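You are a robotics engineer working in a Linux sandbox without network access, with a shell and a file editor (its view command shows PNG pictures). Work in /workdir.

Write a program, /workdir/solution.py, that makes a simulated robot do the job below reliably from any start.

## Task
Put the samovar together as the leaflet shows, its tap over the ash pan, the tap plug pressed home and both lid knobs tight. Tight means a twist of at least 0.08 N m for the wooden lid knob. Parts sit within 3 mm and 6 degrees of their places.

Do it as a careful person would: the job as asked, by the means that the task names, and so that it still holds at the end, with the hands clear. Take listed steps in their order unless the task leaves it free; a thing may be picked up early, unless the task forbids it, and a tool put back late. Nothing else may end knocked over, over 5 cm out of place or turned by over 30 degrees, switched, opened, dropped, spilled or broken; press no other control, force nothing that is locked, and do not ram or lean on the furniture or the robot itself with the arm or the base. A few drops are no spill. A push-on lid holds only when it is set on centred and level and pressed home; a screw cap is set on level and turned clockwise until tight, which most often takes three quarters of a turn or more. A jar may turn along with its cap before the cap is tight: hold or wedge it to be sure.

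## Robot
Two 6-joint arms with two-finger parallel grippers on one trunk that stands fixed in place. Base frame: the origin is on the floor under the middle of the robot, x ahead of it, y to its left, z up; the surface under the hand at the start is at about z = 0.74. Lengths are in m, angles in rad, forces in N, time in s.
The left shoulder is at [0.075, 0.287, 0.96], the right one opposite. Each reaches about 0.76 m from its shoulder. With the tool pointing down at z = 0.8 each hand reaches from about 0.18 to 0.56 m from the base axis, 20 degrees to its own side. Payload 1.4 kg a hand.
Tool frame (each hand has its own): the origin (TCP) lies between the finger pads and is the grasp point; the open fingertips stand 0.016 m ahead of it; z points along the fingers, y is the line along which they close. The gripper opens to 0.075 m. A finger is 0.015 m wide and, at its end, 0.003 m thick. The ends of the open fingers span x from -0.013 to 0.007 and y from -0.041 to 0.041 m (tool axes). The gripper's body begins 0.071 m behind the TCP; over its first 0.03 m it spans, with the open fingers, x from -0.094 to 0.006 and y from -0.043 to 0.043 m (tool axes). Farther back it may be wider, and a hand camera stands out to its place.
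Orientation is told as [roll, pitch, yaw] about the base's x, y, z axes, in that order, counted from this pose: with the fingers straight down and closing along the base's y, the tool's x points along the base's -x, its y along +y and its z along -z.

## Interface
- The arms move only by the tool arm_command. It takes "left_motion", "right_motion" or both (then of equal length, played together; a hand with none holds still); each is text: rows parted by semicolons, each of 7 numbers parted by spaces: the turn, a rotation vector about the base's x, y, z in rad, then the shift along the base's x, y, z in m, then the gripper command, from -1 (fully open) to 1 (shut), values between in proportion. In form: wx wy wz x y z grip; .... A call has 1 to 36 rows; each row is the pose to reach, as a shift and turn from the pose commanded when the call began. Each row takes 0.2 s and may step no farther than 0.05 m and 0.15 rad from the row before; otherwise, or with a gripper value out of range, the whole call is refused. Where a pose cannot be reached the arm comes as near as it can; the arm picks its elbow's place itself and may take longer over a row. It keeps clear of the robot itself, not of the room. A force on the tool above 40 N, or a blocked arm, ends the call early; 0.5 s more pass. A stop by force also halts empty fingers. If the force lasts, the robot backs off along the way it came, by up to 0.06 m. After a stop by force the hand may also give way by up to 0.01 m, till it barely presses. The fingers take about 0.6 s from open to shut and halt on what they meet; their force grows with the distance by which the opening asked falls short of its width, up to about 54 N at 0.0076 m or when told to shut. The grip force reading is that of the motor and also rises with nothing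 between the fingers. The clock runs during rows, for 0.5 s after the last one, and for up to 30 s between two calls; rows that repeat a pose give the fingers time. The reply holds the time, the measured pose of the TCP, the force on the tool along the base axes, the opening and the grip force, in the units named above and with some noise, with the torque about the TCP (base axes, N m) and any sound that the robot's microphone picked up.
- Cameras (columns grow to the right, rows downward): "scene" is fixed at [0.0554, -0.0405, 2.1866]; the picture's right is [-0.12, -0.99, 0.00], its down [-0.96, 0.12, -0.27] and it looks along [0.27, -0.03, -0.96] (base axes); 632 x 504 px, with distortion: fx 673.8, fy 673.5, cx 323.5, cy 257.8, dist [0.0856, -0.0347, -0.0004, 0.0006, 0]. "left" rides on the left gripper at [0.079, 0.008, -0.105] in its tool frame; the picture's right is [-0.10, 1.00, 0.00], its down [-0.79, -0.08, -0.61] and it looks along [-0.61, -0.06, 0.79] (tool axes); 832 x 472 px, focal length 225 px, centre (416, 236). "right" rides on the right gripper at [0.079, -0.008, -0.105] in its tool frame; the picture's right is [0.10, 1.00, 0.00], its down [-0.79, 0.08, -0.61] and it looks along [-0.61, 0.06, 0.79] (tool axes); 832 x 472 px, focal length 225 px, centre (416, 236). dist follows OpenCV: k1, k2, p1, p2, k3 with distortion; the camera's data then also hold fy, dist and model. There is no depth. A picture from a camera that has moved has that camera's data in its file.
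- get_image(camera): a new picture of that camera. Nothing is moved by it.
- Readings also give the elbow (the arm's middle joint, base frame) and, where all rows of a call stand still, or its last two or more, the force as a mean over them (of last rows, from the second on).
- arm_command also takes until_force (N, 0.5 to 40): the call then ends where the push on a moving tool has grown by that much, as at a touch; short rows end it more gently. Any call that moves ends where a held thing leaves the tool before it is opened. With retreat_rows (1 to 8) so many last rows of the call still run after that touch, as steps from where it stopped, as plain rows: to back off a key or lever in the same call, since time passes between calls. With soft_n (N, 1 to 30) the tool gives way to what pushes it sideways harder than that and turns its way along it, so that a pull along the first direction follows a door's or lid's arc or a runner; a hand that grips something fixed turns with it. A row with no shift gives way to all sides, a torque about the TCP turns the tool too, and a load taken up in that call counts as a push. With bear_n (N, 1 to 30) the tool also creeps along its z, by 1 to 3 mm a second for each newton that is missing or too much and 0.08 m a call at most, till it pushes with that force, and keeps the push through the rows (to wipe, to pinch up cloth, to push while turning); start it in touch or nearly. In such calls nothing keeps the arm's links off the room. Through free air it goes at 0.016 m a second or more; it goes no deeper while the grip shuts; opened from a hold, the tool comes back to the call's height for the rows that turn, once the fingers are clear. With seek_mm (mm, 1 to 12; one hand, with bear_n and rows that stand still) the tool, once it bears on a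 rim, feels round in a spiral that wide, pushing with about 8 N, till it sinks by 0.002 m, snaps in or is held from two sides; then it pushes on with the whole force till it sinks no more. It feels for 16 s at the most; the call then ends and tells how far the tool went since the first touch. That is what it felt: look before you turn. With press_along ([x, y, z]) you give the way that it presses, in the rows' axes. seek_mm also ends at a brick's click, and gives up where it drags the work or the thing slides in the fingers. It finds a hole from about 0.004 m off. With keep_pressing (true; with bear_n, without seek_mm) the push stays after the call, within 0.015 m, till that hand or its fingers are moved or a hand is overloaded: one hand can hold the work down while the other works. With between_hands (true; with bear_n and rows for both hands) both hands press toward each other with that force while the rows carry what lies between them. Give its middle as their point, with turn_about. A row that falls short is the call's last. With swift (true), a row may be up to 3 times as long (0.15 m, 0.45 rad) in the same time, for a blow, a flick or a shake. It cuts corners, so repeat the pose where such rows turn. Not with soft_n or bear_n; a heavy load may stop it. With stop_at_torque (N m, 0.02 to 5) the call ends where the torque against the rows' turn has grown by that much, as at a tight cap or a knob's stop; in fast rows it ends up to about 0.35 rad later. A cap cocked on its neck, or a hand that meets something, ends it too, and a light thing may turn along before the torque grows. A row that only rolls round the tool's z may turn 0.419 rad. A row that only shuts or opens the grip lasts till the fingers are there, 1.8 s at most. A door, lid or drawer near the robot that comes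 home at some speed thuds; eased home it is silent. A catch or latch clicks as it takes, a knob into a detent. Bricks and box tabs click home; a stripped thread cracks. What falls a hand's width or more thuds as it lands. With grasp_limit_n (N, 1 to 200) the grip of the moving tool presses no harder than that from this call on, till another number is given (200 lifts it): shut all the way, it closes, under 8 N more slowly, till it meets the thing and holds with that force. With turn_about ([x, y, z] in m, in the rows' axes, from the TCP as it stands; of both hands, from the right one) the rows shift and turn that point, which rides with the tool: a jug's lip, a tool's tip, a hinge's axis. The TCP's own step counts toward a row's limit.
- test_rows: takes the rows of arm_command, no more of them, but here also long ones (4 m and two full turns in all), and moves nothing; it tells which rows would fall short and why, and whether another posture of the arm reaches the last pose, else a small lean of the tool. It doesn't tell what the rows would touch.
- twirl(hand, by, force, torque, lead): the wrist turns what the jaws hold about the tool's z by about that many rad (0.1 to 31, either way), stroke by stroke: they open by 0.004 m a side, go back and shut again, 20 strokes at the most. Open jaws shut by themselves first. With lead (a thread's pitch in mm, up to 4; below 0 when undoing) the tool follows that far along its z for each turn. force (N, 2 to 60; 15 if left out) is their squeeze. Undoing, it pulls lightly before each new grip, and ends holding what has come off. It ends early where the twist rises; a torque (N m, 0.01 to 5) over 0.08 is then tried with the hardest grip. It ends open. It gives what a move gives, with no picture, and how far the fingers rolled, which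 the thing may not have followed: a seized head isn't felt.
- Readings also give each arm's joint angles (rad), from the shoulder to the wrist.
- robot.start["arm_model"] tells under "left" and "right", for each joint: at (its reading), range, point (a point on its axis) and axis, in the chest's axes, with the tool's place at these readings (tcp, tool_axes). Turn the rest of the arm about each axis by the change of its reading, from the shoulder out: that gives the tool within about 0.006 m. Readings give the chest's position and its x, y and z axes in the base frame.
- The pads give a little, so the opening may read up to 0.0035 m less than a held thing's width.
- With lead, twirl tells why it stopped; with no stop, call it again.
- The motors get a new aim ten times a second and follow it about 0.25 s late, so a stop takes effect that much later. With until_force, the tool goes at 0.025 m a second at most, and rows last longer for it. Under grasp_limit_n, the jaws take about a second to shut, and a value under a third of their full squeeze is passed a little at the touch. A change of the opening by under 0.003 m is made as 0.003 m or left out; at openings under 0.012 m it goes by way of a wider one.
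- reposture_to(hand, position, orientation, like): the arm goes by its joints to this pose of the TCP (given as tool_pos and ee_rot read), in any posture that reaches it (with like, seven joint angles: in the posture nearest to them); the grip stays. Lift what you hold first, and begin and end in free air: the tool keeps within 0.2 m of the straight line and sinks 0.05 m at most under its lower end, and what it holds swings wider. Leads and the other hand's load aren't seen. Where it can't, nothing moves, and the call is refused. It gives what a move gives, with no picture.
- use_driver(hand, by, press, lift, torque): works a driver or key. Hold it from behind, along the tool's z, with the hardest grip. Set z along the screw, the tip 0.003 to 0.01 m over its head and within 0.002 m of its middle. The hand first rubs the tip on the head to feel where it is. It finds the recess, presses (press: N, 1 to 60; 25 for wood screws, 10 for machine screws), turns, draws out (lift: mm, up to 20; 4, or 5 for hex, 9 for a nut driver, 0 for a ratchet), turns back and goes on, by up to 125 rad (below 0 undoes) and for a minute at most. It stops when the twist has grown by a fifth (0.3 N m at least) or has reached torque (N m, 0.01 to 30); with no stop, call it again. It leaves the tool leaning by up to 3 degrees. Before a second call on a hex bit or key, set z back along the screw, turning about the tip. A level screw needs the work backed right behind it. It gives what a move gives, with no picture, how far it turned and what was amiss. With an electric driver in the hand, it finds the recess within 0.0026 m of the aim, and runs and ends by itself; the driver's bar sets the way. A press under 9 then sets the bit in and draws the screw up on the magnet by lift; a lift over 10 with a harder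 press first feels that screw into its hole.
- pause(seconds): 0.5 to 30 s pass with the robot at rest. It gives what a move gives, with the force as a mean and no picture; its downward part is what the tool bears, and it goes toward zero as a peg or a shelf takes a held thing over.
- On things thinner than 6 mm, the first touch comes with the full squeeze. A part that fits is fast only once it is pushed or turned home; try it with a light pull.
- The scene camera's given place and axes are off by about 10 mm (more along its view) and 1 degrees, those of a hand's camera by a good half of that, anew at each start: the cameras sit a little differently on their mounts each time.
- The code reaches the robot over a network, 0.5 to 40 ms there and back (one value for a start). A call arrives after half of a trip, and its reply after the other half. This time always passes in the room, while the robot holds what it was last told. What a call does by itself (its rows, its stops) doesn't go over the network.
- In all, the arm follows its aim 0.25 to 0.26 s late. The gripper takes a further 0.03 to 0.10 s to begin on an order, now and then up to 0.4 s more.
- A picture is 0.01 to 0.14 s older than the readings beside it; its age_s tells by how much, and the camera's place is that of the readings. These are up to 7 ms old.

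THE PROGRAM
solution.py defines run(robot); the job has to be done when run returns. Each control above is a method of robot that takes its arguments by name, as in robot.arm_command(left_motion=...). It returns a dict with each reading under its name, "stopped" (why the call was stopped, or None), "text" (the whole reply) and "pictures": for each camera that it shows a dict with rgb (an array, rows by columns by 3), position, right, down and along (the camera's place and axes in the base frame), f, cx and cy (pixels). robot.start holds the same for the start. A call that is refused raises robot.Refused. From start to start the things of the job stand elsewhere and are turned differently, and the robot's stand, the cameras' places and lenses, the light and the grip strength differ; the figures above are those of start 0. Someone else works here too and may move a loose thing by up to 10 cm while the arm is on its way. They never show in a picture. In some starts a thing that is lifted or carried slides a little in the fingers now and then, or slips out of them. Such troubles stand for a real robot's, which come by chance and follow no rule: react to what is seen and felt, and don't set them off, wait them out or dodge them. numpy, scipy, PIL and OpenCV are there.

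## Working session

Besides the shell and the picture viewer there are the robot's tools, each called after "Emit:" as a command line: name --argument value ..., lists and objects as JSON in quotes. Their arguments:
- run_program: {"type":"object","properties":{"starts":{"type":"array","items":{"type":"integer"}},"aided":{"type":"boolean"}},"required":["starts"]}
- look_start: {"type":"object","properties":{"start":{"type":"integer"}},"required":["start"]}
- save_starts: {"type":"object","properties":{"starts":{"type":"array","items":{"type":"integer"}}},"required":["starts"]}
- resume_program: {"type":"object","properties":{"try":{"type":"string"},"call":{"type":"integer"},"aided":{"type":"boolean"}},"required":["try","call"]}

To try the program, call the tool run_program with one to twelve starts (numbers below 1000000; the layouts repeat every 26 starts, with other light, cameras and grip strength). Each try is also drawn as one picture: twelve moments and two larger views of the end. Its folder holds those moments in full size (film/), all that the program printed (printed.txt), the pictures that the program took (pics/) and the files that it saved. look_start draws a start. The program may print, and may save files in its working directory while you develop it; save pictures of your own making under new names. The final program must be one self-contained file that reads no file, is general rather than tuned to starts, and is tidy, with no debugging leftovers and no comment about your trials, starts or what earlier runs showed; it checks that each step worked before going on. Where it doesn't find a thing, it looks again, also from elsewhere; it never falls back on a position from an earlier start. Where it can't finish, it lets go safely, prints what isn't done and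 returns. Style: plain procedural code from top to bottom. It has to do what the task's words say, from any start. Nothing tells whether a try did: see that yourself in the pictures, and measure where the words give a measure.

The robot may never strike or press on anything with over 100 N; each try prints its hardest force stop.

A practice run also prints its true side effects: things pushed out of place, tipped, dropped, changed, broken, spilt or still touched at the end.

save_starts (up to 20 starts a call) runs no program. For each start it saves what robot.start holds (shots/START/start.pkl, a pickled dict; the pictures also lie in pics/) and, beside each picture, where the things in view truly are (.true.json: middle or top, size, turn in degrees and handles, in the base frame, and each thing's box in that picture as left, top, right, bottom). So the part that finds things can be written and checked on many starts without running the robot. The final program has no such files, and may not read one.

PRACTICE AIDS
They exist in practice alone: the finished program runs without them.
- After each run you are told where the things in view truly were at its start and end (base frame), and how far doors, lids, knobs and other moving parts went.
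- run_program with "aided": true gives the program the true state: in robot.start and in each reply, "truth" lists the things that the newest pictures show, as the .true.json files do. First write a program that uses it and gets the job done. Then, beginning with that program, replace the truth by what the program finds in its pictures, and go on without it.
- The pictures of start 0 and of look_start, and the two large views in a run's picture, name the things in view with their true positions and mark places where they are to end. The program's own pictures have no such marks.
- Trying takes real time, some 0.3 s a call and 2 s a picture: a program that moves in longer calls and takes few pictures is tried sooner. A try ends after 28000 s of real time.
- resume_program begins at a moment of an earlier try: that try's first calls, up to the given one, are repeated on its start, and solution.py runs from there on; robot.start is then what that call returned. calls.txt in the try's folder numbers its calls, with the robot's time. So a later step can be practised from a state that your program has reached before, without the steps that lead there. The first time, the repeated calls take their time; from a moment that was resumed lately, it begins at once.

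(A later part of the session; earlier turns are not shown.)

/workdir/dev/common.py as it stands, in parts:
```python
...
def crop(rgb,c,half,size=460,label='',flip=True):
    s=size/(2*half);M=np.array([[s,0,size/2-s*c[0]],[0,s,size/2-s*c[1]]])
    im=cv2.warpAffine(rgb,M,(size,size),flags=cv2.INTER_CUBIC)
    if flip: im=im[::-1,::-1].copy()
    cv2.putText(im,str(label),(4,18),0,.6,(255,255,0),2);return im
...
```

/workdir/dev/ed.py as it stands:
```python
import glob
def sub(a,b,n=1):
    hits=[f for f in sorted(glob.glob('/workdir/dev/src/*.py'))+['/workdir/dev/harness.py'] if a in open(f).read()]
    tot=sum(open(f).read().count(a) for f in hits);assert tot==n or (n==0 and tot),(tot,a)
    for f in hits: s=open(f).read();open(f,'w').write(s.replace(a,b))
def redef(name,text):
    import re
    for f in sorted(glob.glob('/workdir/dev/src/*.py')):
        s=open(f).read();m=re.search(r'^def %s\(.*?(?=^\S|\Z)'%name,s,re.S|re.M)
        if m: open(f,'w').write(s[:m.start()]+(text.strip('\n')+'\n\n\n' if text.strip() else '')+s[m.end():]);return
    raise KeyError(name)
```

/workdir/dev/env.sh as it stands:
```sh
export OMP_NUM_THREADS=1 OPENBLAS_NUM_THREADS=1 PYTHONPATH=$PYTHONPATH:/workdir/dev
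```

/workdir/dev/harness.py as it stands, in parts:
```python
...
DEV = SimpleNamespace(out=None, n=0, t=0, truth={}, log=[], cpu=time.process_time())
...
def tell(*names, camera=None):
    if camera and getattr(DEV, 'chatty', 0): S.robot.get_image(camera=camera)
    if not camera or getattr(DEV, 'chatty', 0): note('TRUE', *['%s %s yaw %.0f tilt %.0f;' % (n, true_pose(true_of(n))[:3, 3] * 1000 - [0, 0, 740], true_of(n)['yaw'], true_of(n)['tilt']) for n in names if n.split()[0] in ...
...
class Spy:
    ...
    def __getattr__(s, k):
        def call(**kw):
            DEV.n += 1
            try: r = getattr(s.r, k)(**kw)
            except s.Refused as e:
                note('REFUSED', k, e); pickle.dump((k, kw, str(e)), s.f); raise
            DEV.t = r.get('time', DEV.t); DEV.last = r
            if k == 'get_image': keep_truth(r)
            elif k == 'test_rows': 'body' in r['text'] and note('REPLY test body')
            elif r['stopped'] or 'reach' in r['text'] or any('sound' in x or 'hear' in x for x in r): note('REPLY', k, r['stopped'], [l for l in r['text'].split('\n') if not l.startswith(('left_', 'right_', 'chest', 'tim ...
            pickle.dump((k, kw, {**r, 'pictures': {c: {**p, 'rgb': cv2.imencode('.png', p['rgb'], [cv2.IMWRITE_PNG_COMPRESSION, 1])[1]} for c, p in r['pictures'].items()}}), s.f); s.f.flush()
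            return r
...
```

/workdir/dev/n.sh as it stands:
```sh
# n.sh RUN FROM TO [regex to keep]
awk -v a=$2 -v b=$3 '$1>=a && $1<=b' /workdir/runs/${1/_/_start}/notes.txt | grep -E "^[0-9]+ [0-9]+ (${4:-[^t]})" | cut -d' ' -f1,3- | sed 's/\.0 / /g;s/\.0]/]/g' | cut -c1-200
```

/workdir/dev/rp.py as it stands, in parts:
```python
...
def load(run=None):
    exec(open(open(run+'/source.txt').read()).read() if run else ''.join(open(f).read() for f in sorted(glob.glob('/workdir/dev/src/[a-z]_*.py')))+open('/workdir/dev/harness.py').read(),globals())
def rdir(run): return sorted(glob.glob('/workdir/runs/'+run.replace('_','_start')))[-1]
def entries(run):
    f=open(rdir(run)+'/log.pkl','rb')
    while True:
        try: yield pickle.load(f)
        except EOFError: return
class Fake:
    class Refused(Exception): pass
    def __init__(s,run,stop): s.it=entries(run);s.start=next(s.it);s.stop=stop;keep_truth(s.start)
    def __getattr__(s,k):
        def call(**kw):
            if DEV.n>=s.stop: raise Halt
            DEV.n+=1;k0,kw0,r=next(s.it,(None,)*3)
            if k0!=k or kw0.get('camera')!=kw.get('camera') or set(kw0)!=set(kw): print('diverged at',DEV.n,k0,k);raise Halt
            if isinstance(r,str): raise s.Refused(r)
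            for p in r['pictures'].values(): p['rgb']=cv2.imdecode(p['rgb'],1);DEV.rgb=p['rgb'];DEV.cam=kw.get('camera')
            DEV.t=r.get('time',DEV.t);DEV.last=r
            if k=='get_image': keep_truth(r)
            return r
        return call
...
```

Emit:
run_program --starts '[2,0,3,4,5,9,11,12,18,19,24,25]' --aided true

```text
start 2: the program ran to its end; ended at 1485 s after 841 calls; force stops 0; side effects: none; picture: runs/029_start2/film.png
truly, at the start (base frame, m): samovar firebox middle [0.542, 0.034, 0.768], turned -153.0 degrees; ash pan middle [0.388, 0.063, 0.752], turned -11.0 degrees; fire grate middle [0.397, 0.238, 0.75], turned 41.0 degrees; brass boiler middle [0.683, 0.406, 0.826], turned 68.0 degrees; boiler lid middle [0.522, -0.17, 0.751], turned -171.0 degrees; teapot crown middle [0.286, -0.018, 0.759], turned 18.0 degrees; enamel teapot middle [0.499, -0.379, 0.778], turned 149.0 degrees; tea strainer middle [0.386, -0.2, 0.756], turned 69.0 degrees; enamel teapot lid middle [0.329, -0.364, 0.754], turned -136.0 degrees; tap plug middle [0.296, 0.217, 0.769], turned -59.0 degrees; wooden lid knob middle [0.244, 0.109, 0.751], turned 145.0 degrees; wooden lid knob middle [0.289, 0.435, 0.751], turned 135.0 degrees; key block middle [0.296, 0.217, 0.748], turned -59.0 degrees
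truly, at the end (base frame, m): samovar firebox middle [0.299, -0.043, 0.768], turned 150.0 degrees; brass boiler middle [0.314, -0.022, 0.87], turned 149.0 degrees; boiler lid middle [0.301, -0.046, 0.924], turned 150.0 degrees; teapot crown middle [0.301, -0.045, 0.954], turned 18.0 degrees; enamel teapot middle [0.302, -0.045, 1.001], turned 150.0 degrees; tea strainer middle [0.301, -0.045, 1.026], turned 96.0 degrees; enamel teapot lid middle [0.301, -0.044, 1.05], turned -46.0 degrees; wooden lid knob middle [0.253, -0.018, 0.934], turned -94.0 degrees; wooden lid knob middle [0.35, -0.073, 0.934], turned 16.0 degrees; key block middle [0.3, 0.219, 0.748], turned -60.0 degrees
gauge [-17.0 2.0 10.7] median 1.7 teapot(6mm 1deg) grate(5mm 0deg) missing []
Trying again, since the crown is not where it was.
done 12 off:
calls 841 time 1484.7 cpu 139

start 0: the program ran to its end; ended at 448 s after 271 calls; force stops 0; side effects: none; picture: runs/029_start0/film.png
truly, at the start (base frame, m): samovar firebox middle [0.51, -0.035, 0.768], turned -98.0 degrees; ash pan middle [0.306, -0.049, 0.752], turned -87.0 degrees; fire grate middle [0.363, 0.367, 0.75], turned -149.0 degrees; brass boiler middle [0.623, 0.202, 0.826], turned -94.0 degrees; boiler lid middle [0.538, -0.219, 0.751], turned 94.0 degrees; teapot crown middle [0.321, -0.151, 0.759], turned -98.0 degrees; enamel teapot middle [0.459, -0.499, 0.778], turned -99.0 degrees; tea strainer middle [0.274, -0.442, 0.756], turned 140.0 degrees; enamel teapot lid middle [0.407, -0.291, 0.754], turned -91.0 degrees; tap plug middle [0.392, 0.201, 0.769], turned -119.0 degrees; wooden lid knob middle [0.29, 0.215, 0.751], turned 28.0 degrees; wooden lid knob middle [0.307, 0.093, 0.751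], turned 18.0 degrees; key block middle [0.392, 0.201, 0.748], turned -119.0 degrees
truly, at the end (base frame, m): samovar firebox middle [0.307, -0.048, 0.768], turned 150.0 degrees; ash pan middle [0.476, 0.296, 0.752], turned -90.0 degrees; fire grate middle [0.363, 0.367, 0.75], turned -149.0 degrees; brass boiler middle [0.623, 0.202, 0.826], turned -94.0 degrees; boiler lid middle [0.538, -0.219, 0.751], turned 94.0 degrees; teapot crown middle [0.357, -0.379, 0.759], turned -143.0 degrees; enamel teapot middle [0.459, -0.499, 0.778], turned -99.0 degrees; tea strainer middle [0.274, -0.442, 0.756], turned 140.0 degrees; enamel teapot lid middle [0.407, -0.291, 0.754], turned -91.0 degrees; wooden lid knob middle [0.29, 0.215, 0.751], turned 28.0 degrees; wooden lid knob middle [0.307, 0.093, 0.751], turned 18.0 degrees
gauge [-5.7 2.9 -1.6] median 1.4 teapot(7mm -0deg) missing []
Trying again, since the firebox does not sit right.
Trying again, since the firebox does not sit right.
Trying again, since the firebox does not sit right.
Trying again, since the firebox does not sit right.
Trying again, since the firebox does not sit right.
Trying again, since the firebox does not sit right.
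Trying again, since the firebox does not sit right.
sert DEV.troubles < 7  # DEV
                                                           ^^^^^^^^^^^^^^^^
AssertionError

done 0 off:
calls 271 time 448.2 cpu 43

start 3: the program ran to its end; ended at 1361 s after 766 calls; force stops 0; side effects: none; picture: runs/029_start3/film.png
truly, at the start (base frame, m): samovar firebox middle [0.518, 0.07, 0.768], turned 13.0 degrees; ash pan middle [0.3, 0.165, 0.752], turned 140.0 degrees; fire grate middle [0.541, 0.557, 0.75], turned 77.0 degrees; brass boiler middle [0.503, 0.281, 0.826], turned -100.0 degrees; boiler lid middle [0.581, -0.164, 0.751], turned 179.0 degrees; teapot crown middle [0.372, -0.011, 0.759], turned 65.0 degrees; enamel teapot middle [0.497, -0.358, 0.778], turned 46.0 degrees; tea strainer middle [0.381, -0.211, 0.756], turned 111.0 degrees; enamel teapot lid middle [0.278, -0.018, 0.754], turned 96.0 degrees; tap plug middle [0.492, 0.432, 0.769], turned -80.0 degrees; wooden lid knob middle [0.398, 0.525, 0.751], turned 59.0 degrees; wooden lid knob middle [0.327, 0.288, 0.751], turned 150.0 degrees; key block middle [0.492, 0.432, 0.748], turned -80.0 degrees
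truly, at the end (base frame, m): samovar firebox middle [0.281, 0.124, 0.768], turned -179.0 degrees; ash pan middle [0.281, 0.147, 0.766], turned -179.0 degrees; brass boiler middle [0.28, 0.148, 0.87], turned -179.0 degrees; boiler lid middle [0.28, 0.124, 0.924], turned -179.0 degrees; teapot crown middle [0.28, 0.123, 0.954], turned 20.0 degrees; enamel teapot middle [0.281, 0.124, 1.001], turned -179.0 degrees; tea strainer middle [0.282, 0.123, 1.026], turned 158.0 degrees; enamel teapot lid middle [0.282, 0.123, 1.05], turned -152.0 degrees; tap plug middle [0.279, 0.216, 0.857], turned 179.0 degrees; wooden lid knob middle [0.224, 0.122, 0.934], turned -31.0 degrees; wooden lid knob middle [0.336, 0.125, 0.934], turned -180.0 degrees; key block middle [0.494, 0.433, 0.748], turned -80.0 degrees
gauge [-6.4 0.9 -6.0] median 1.6 teapot(4mm -1deg) missing []
Trying again, since the right arm stopped in row 9 (right hand): the held thing left the tool.
done 12 off:
calls 766 time 1360.6 cpu 135

start 4: the program ran to its end; ended at 1453 s after 835 calls; force stops 0; side effects: none; picture: runs/029_start4/film.png
truly, at the start (base frame, m): samovar firebox middle [0.523, -0.111, 0.768], turned -103.0 degrees; ash pan middle [0.295, 0.153, 0.752], turned -145.0 degrees; fire grate middle [0.406, 0.384, 0.75], turned 119.0 degrees; brass boiler middle [0.564, 0.145, 0.826], turned -80.0 degrees; boiler lid middle [0.515, -0.306, 0.751], turned -8.0 degrees; teapot crown middle [0.374, 0.009, 0.759], turned -12.0 degrees; enamel teapot middle [0.522, -0.473, 0.778], turned 163.0 degrees; tea strainer middle [0.323, -0.195, 0.756], turned -143.0 degrees; enamel teapot lid middle [0.331, -0.449, 0.754], turned 76.0 degrees; tap plug middle [0.342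, 0.277, 0.769], turned -108.0 degrees; wooden lid knob middle [0.261, -0.087, 0.751], turned 115.0 degrees; wooden lid knob middle [0.283, 0.008, 0.751], turned -71.0 degrees; key block middle [0.342, 0.277, 0.748], turned -108.0 degrees
truly, at the end (base frame, m): samovar firebox middle [0.298, -0.028, 0.768], turned 166.0 degrees; brass boiler middle [0.304, -0.005, 0.87], turned 165.0 degrees; boiler lid middle [0.3, -0.03, 0.924], turned -14.0 degrees; teapot crown middle [0.297, -0.03, 0.954], turned 18.0 degrees; enamel teapot middle [0.298, -0.029, 1.001], turned 165.0 degrees; tea strainer middle [0.297, -0.028, 1.026], turned -158.0 degrees; enamel teapot lid middle [0.297, -0.028, 1.05], turned -180.0 degrees; tap plug middle [0.322, 0.061, 0.857], turned 166.0 degrees; wooden lid knob middle [0.245, -0.016, 0.934], turned 131.0 degrees; wooden lid knob middle [0.354, -0.043, 0.934], turned 167.0 degrees; key block middle [0.342, 0.277, 0.748], turned -108.0 degrees
gauge [-11.3 0.5 -22.4] median 2.1 teapot(6mm -1deg) missing []
Looking from where the camera is, since the left arm fell short.
done 12 off: lid [-2.6 -0.8 0.0] 1deg tilt0
calls 835 time 1452.5 cpu 139

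start 5: the program ran to its end; ended at 1350 s after 761 calls; force stops 0; side effects: none; picture: runs/029_start5/film.png
truly, at the start (base frame, m): samovar firebox middle [0.513, 0.044, 0.768], turned 4.0 degrees; ash pan middle [0.387, 0.243, 0.752], turned 141.0 degrees; fire grate middle [0.579, 0.508, 0.75], turned 32.0 degrees; brass boiler middle [0.625, 0.283, 0.826], turned -20.0 degrees; boiler lid middle [0.487, -0.173, 0.751], turned -27.0 degrees; teapot crown middle [0.318, -0.079, 0.759], turned 167.0 degrees; enamel teapot middle [0.541, -0.392, 0.778], turned 162.0 degrees; tea strainer middle [0.345, -0.286, 0.756], turned 180.0 degrees; enamel teapot lid middle [0.303, -0.204, 0.754], turned 145.0 degrees; tap plug middle [0.407, 0.417, 0.769], turned -101.0 degrees; wooden lid knob middle [0.333, 0.394, 0.751], turned -47.0 degrees; wooden lid knob middle [0.283, 0.317, 0.751], turned -56.0 degrees; key block middle [0.407, 0.417, 0.748], turned -101.0 degrees
truly, at the end (base frame, m): samovar firebox middle [0.32, 0.081, 0.768], turned -179.0 degrees; brass boiler middle [0.32, 0.107, 0.87], turned -179.0 degrees; boiler lid middle [0.32, 0.081, 0.924], turned 1.0 degrees; teapot crown middle [0.32, 0.081, 0.954], turned 168.0 degrees; enamel teapot middle [0.322, 0.081, 1.001], turned -179.0 degrees; tea strainer middle [0.322, 0.08, 1.026], turned -149.0 degrees; enamel teapot lid middle [0.321, 0.08, 1.05], turned 160.0 degrees; tap plug middle [0.319, 0.175, 0.857], turned -180.0 degrees; wooden lid knob middle [0.264, 0.08, 0.934], turned -122.0 degrees; wooden lid knob middle [0.376, 0.083, 0.934], turned -100.0 degrees; key block middle [0.409, 0.418, 0.748], turned -100.0 degrees
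gauge [-11.6 -1.0 -2.9] median 1.7 teapot(7mm 0deg) strainer(4mm -0deg) missing []
Trying again, since the grate is not where it was.
Trying again, since the right arm stopped in row 7 (right hand): the held thing left the tool.
done 12 off:
calls 761 time 1350.3 cpu 132

start 9: the program ran to its end; ended at 1565 s after 930 calls; force stops 0; side effects: none; picture: runs/029_start9/film.png
truly, at the start (base frame, m): samovar firebox middle [0.519, -0.067, 0.768], turned 168.0 degrees; ash pan middle [0.372, -0.007, 0.752], turned 14.0 degrees; fire grate middle [0.53, 0.364, 0.75], turned 7.0 degrees; brass boiler middle [0.607, 0.154, 0.826], turned -84.0 degrees; boiler lid middle [0.646, -0.285, 0.751], turned 61.0 degrees; teapot crown middle [0.395, -0.203, 0.759], turned 146.0 degrees; enamel teapot middle [0.537, -0.485, 0.778], turned -33.0 degrees; tea strainer middle [0.377, -0.422, 0.756], turned 144.0 degrees; enamel teapot lid middle [0.483, -0.315, 0.754], turned 115.0 degrees; tap plug middle [0.451, 0.21, 0.769], turned -74.0 degrees; wooden lid knob middle [0.45, 0.06, 0.751], turned 3.0 degrees; wooden lid knob middle [0.39, 0.16, 0.751], turned 74.0 degrees; key block middle [0.451, 0.21, 0.748], turned -74.0 degrees
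truly, at the end (base frame, m): samovar firebox middle [0.365, 0.059, 0.768], turned -178.0 degrees; brass boiler middle [0.363, 0.083, 0.87], turned -179.0 degrees; boiler lid middle [0.362, 0.057, 0.924], turned -179.0 degrees; teapot crown middle [0.363, 0.057, 0.954], turned 176.0 degrees; enamel teapot middle [0.363, 0.058, 1.001], turned -179.0 degrees; tea strainer middle [0.363, 0.059, 1.026], turned -143.0 degrees; enamel teapot lid middle [0.364, 0.059, 1.05], turned 159.0 degrees; wooden lid knob middle [0.306, 0.055, 0.934], turned 16.0 degrees; wooden lid knob middle [0.418, 0.058, 0.934], turned 179.0 degrees; key block middle [0.452, 0.209, 0.748], turned -74.0 degrees
gauge [-12.3 -5.9 -33.5] median 1.1 teapot(7mm -1deg) grate(5mm -0deg) strainer(5mm -0deg) missing []
done 12 off: boiler [1.6 1.9 0.0] -1deg tilt0
calls 930 time 1565.4 cpu 133

start 11: the program ran to its end; ended at 1328 s after 772 calls; force stops 0; side effects: none; picture: runs/029_start11/film.png
truly, at the start (base frame, m): samovar firebox middle [0.54, 0.052, 0.768], turned -127.0 degrees; ash pan middle [0.366, 0.119, 0.752], turned -92.0 degrees; fire grate middle [0.424, 0.241, 0.75], turned 47.0 degrees; brass boiler middle [0.614, 0.301, 0.826], turned 2.0 degrees; boiler lid middle [0.579, -0.217, 0.751], turned -2.0 degrees; teapot crown middle [0.354, -0.442, 0.759], turned -102.0 degrees; enamel teapot middle [0.539, -0.443, 0.778], turned -12.0 degrees; tea strainer middle [0.448, -0.114, 0.756], turned -21.0 degrees; enamel teapot lid middle [0.444, -0.291, 0.754], turned 27.0 degrees; tap plug middle [0.375, 0.358, 0.769], turned -98.0 degrees; wooden lid knob middle [0.389, 0.034, 0.751], turned -160.0 degrees; wooden lid knob middle [0.35, 0.25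, 0.751], turned -72.0 degrees; key block middle [0.375, 0.358, 0.748], turned -98.0 degrees
truly, at the end (base frame, m): brass boiler middle [0.32, 0.124, 0.87], turned -180.0 degrees; boiler lid middle [0.319, 0.097, 0.924], turned 0.0 degrees; teapot crown middle [0.32, 0.098, 0.954], turned -12.0 degrees; enamel teapot middle [0.321, 0.097, 1.001], turned -179.0 degrees; tea strainer middle [0.322, 0.097, 1.026], turned -15.0 degrees; enamel teapot lid middle [0.322, 0.098, 1.05], turned 89.0 degrees; wooden lid knob middle [0.263, 0.097, 0.934], turned -175.0 degrees; wooden lid knob middle [0.375, 0.098, 0.934], turned -13.0 degrees
gauge [-11.0 0.1 8.5] median 1.7 teapot(6mm 2deg) missing []
done 12 off:
calls 772 time 1327.5 cpu 135

start 12: the program ran to its end; ended at 1393 s after 738 calls; force stops 0; side effects: none; picture: runs/029_start12/film.png
truly, at the start (base frame, m): samovar firebox middle [0.515, 0.002, 0.768], turned -88.0 degrees; ash pan middle [0.417, 0.207, 0.752], turned -7.0 degrees; fire grate middle [0.343, 0.453, 0.75], turned -11.0 degrees; brass boiler middle [0.743, 0.147, 0.826], turned 178.0 degrees; boiler lid middle [0.519, -0.158, 0.751], turned 92.0 degrees; teapot crown middle [0.4, -0.015, 0.759], turned 103.0 degrees; enamel teapot middle [0.588, -0.339, 0.778], turned 52.0 degrees; tea strainer middle [0.348, -0.121, 0.756], turned -99.0 degrees; enamel teapot lid middle [0.332, -0.436, 0.754], turned -151.0 degrees; tap plug middle [0.56, 0.308, 0.769], turned -128.0 degrees; wooden lid knob middle [0.492, 0.402, 0.751], turned -102.0 degrees; wooden lid knob middle [0.49, 0.355, 0.751], turned -108.0 degrees; key block middle [0.56, 0.308, 0.748], turned -128.0 degrees
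truly, at the end (base frame, m): samovar firebox middle [0.322, 0.104, 0.768], turned -180.0 degrees; ash pan middle [0.324, 0.127, 0.766], turned -180.0 degrees; brass boiler middle [0.321, 0.131, 0.87], turned -179.0 degrees; boiler lid middle [0.322, 0.106, 0.924], turned -178.0 degrees; teapot crown middle [0.323, 0.104, 0.954], turned 61.0 degrees; enamel teapot middle [0.383, -0.153, 0.779], turned 169.0 degrees; tea strainer middle [0.312, -0.144, 0.756], turned -19.0 degrees; enamel teapot lid middle [0.332, -0.436, 0.754], turned -151.0 degrees; tap plug middle [0.32, 0.199, 0.857], turned -178.0 degrees; wooden lid knob middle [0.266, 0.104, 0.934], turned -176.0 degrees; wooden lid knob middle [0.378, 0.108, 0.934], turned -18.0 degrees
gauge [-15.3 -2.1 4.3] median 1.3  missing []
Trying again, since the plug is not where it was.
Trying again, since the plug is not where it was.
Trying again, since the plug is not where it was.
Trying again, since the plug is not where it was.
Trying again, since the right arm stopped in row 19 (right hand): the held thing left the tool.
Trying again, since the teapot was not found.
Trying again, since the teapot was not found.
sert DEV.troubles < 7  # DEV
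                                                           ^^^^^^^^^^^^^^^^
AssertionError

done 9 off:
calls 738 time 1393.4 cpu 127

start 18: the program ran to its end; ended at 1441 s after 788 calls; force stops 0; side effects: none; picture: runs/029_start18/film.png
truly, at the start (base frame, m): samovar firebox middle [0.542, 0.024, 0.768], turned -60.0 degrees; ash pan middle [0.366, 0.068, 0.752], turned -139.0 degrees; fire grate middle [0.571, 0.437, 0.75], turned 97.0 degrees; brass boiler middle [0.573, 0.265, 0.826], turned -100.0 degrees; boiler lid middle [0.557, -0.166, 0.751], turned 161.0 degrees; teapot crown middle [0.39, -0.135, 0.759], turned 25.0 degrees; enamel teapot middle [0.533, -0.379, 0.778], turned -143.0 degrees; tea strainer middle [0.328, -0.382, 0.756], turned -22.0 degrees; enamel teapot lid middle [0.366, -0.253, 0.754], turned -123.0 degrees; tap plug middle [0.326, 0.312, 0.769], turned -94.0 degrees; wooden lid knob middle [0.307, 0.233, 0.751], turned 161.0 degrees; wooden lid knob middle [0.505, 0.532, 0.751], turned -39.0 degrees; key block middle [0.326, 0.312, 0.748], turned -94.0 degrees
truly, at the end (base frame, m): samovar firebox middle [0.335, -0.078, 0.768], turned 165.0 degrees; brass boiler middle [0.343, -0.055, 0.87], turned 163.0 degrees; boiler lid middle [0.335, -0.081, 0.924], turned 162.0 degrees; teapot crown middle [0.335, -0.08, 0.954], turned 38.0 degrees; enamel teapot middle [0.337, -0.08, 1.001], turned 163.0 degrees; tea strainer middle [0.337, -0.079, 1.026], turned 65.0 degrees; enamel teapot lid middle [0.337, -0.079, 1.05], turned -96.0 degrees; tap plug middle [0.364, 0.01, 0.857], turned 162.0 degrees; wooden lid knob middle [0.388, -0.098, 0.934], turned 8.0 degrees; wooden lid knob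 middle [0.281, -0.064, 0.934], turned -55.0 degrees; key block middle [0.328, 0.313, 0.748], turned -93.0 degrees
gauge [-13.4 2.1 -5.5] median 1.7  missing []
Trying again, since the left arm stopped in row 7 (left hand): the held thing left the tool.
done 12 off:
calls 788 time 1440.8 cpu 134

start 19: the program ran to its end; ended at 1364 s after 790 calls; force stops 0; side effects: none; picture: runs/029_start19/film.png
truly, at the start (base frame, m): samovar firebox middle [0.568, 0.059, 0.768], turned 85.0 degrees; ash pan middle [0.525, 0.262, 0.752], turned 158.0 degrees; fire grate middle [0.388, 0.183, 0.75], turned 39.0 degrees; brass boiler middle [0.746, 0.264, 0.826], turned -172.0 degrees; boiler lid middle [0.48, -0.168, 0.751], turned 3.0 degrees; teapot crown middle [0.321, -0.153, 0.759], turned 122.0 degrees; enamel teapot middle [0.459, -0.42, 0.778], turned 0.0 degrees; tea strainer middle [0.435, 0.035, 0.756], turned -46.0 degrees; enamel teapot lid middle [0.328, -0.385, 0.754], turned 87.0 degrees; tap plug middle [0.458, 0.386, 0.769], turned -52.0 degrees; wooden lid knob middle [0.598, 0.392, 0.751], turned -152.0 degrees; wooden lid knob middle [0.318, 0.097, 0.751], turned 135.0 degrees; key block middle [0.458, 0.386, 0.748], turned -52.0 degrees
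truly, at the end (base frame, m): samovar firebox middle [0.322, 0.097, 0.768], turned 179.0 degrees; ash pan middle [0.323, 0.12, 0.766], turned 179.0 degrees; brass boiler middle [0.322, 0.121, 0.87], turned 176.0 degrees; boiler lid middle [0.321, 0.096, 0.924], turned -3.0 degrees; teapot crown middle [0.321, 0.095, 0.954], turned 149.0 degrees; enamel teapot middle [0.321, 0.096, 1.001], turned 177.0 degrees; tea strainer middle [0.435, 0.035, 0.756], turned -46.0 degrees; enamel teapot lid middle [0.328, -0.385, 0.754], turned 87.0 degrees; tap plug middle [0.327, 0.189, 0.857], turned -5.0 degrees; wooden lid knob middle [0.265, 0.098, 0.934], turned -93.0 degrees; wooden lid knob middle [0.377, 0.093, 0.934], turned 73.0 degrees; key block middle [0.459, 0.386, 0.748], turned -52.0 degrees
gauge [-14.1 -3.5 12.5] median 2.4 teapot(6mm 1deg) cap(6mm -0deg) missing []
Trying again, since the firebox is not where it was.
Trying again, since the left arm stopped in row 5 (left hand): the held thing left the tool.
Trying again, since the boiler is not where it was.
Trying again, since the boiler is not where it was.
Trying again, since no hand can get at the boiler.
Trying again, since no hand can get at the boiler.
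Trying again, since no hand can get at the boiler.
sert DEV.troubles < 7  # DEV
                                                           ^^^^^^^^^^^^^^^^
AssertionError

done 9 off: boiler [1.8 2.0 0.0] -3deg tilt0
calls 790 time 1363.9 cpu 146

start 24: the program ran to its end; ended at 125 s after 64 calls; force stops 0; side effects: none; picture: runs/029_start24/film.png
truly, at the start (base frame, m): samovar firebox middle [0.505, 0.079, 0.768], turned 10.0 degrees; ash pan middle [0.323, 0.223, 0.752], turned 98.0 degrees; fire grate middle [0.386, 0.547, 0.75], turned 83.0 degrees; brass boiler middle [0.549, 0.299, 0.826], turned -157.0 degrees; boiler lid middle [0.478, -0.085, 0.751], turned 90.0 degrees; teapot crown middle [0.332, 0.099, 0.759], turned 118.0 degrees; enamel teapot middle [0.498, -0.336, 0.778], turned -91.0 degrees; tea strainer middle [0.294, -0.061, 0.756], turned -86.0 degrees; enamel teapot lid middle [0.239, -0.281, 0.754], turned -111.0 degrees; tap plug middle [0.326, 0.452, 0.769], turned -63.0 degrees; wooden lid knob middle [0.201, 0.214, 0.751], turned -63.0 degrees; wooden lid knob middle [0.234, 0.303, 0.751], turned 106.0 degrees; key block middle [0.326, 0.452, 0.748], turned -63.0 degrees
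truly, at the end (base frame, m): samovar firebox middle [0.505, 0.079, 0.768], turned 10.0 degrees; ash pan middle [0.41, 0.374, 0.752], turned -151.0 degrees; fire grate middle [0.386, 0.547, 0.75], turned 83.0 degrees; brass boiler middle [0.549, 0.299, 0.826], turned -157.0 degrees; boiler lid middle [0.478, -0.085, 0.751], turned 90.0 degrees; teapot crown middle [0.491, 0.455, 0.759], turned -137.0 degrees; enamel teapot middle [0.498, -0.336, 0.778], turned -91.0 degrees; tea strainer middle [0.294, -0.061, 0.756], turned -86.0 degrees; enamel teapot lid middle [0.239, -0.281, 0.754], turned -111.0 degrees; tap plug middle [0.326, 0.452, 0.769], turned -63.0 degrees; wooden lid knob middle [0.201, 0.214, 0.751], turned -63.0 degrees; wooden lid knob middle [0.234, 0.303, 0.751], turned 106.0 degrees; key block middle [0.326, 0.452, 0.748], turned -63.0 degrees
gauge [-18.8 1.6 6.7] median 1.8  missing []
Trying again, since no hand can bring the knob 2 to its place.
Trying again, since no hand can bring the knob 2 to its place.
Trying again, since no hand can bring the knob 2 to its place.
Trying again, since no hand can bring the knob 2 to its place.
Trying again, since no hand can bring the knob 2 to its place.
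Trying again, since no hand can bring the knob 2 to its place.
Trying again, since no hand can bring the knob 2 to its place.
sert DEV.troubles < 7  # DEV
                                                           ^^^^^^^^^^^^^^^^
AssertionError

done 0 off:
calls 64 time 125.3 cpu 34

start 25: the program ran to its end; ended at 1345 s after 759 calls; force stops 0; side effects: none; picture: runs/029_start25/film.png
truly, at the start (base frame, m): samovar firebox middle [0.537, 0.047, 0.768], turned 160.0 degrees; ash pan middle [0.417, 0.22, 0.752], turned -52.0 degrees; fire grate middle [0.531, 0.376, 0.75], turned 52.0 degrees; brass boiler middle [0.733, 0.273, 0.826], turned 95.0 degrees; boiler lid middle [0.529, -0.199, 0.751], turned 172.0 degrees; teapot crown middle [0.384, -0.087, 0.759], turned 120.0 degrees; enamel teapot middle [0.496, -0.428, 0.778], turned -32.0 degrees; tea strainer middle [0.383, 0.021, 0.756], turned -33.0 degrees; enamel teapot lid middle [0.36, -0.288, 0.754], turned 167.0 degrees; tap plug middle [0.405, 0.369, 0.769], turned -58.0 degrees; wooden lid knob middle [0.312, 0.019, 0.751], turned 26.0 degrees; wooden lid knob middle [0.306, 0.251, 0.751], turned 99.0 degrees; key block middle [0.405, 0.368, 0.748], turned -58.0 degrees
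truly, at the end (base frame, m): samovar firebox middle [0.322, 0.135, 0.768], turned -179.0 degrees; ash pan middle [0.322, 0.158, 0.766], turned -179.0 degrees; brass boiler middle [0.322, 0.159, 0.87], turned -179.0 degrees; boiler lid middle [0.323, 0.135, 0.924], turned -180.0 degrees; teapot crown middle [0.322, 0.132, 0.954], turned 135.0 degrees; enamel teapot middle [0.324, 0.133, 1.001], turned -180.0 degrees; tea strainer middle [0.323, 0.132, 1.026], turned -48.0 degrees; enamel teapot lid middle [0.323, 0.131, 1.05], turned -162.0 degrees; tap plug middle [0.322, 0.227, 0.857], turned 0.0 degrees; wooden lid knob middle [0.379, 0.135, 0.934], turned 72.0 degrees; wooden lid knob middle [0.267, 0.134, 0.934], turned 129.0 degrees; key block middle [0.406, 0.368, 0.748], turned -58.0 degrees
gauge [-19.2 2.4 5.6] median 2.3 boiler(6mm 0deg) plug(2mm 8deg) missing []
Trying again, since the boiler is not where it was.
done 12 off:
calls 759 time 1344.9 cpu 127
```

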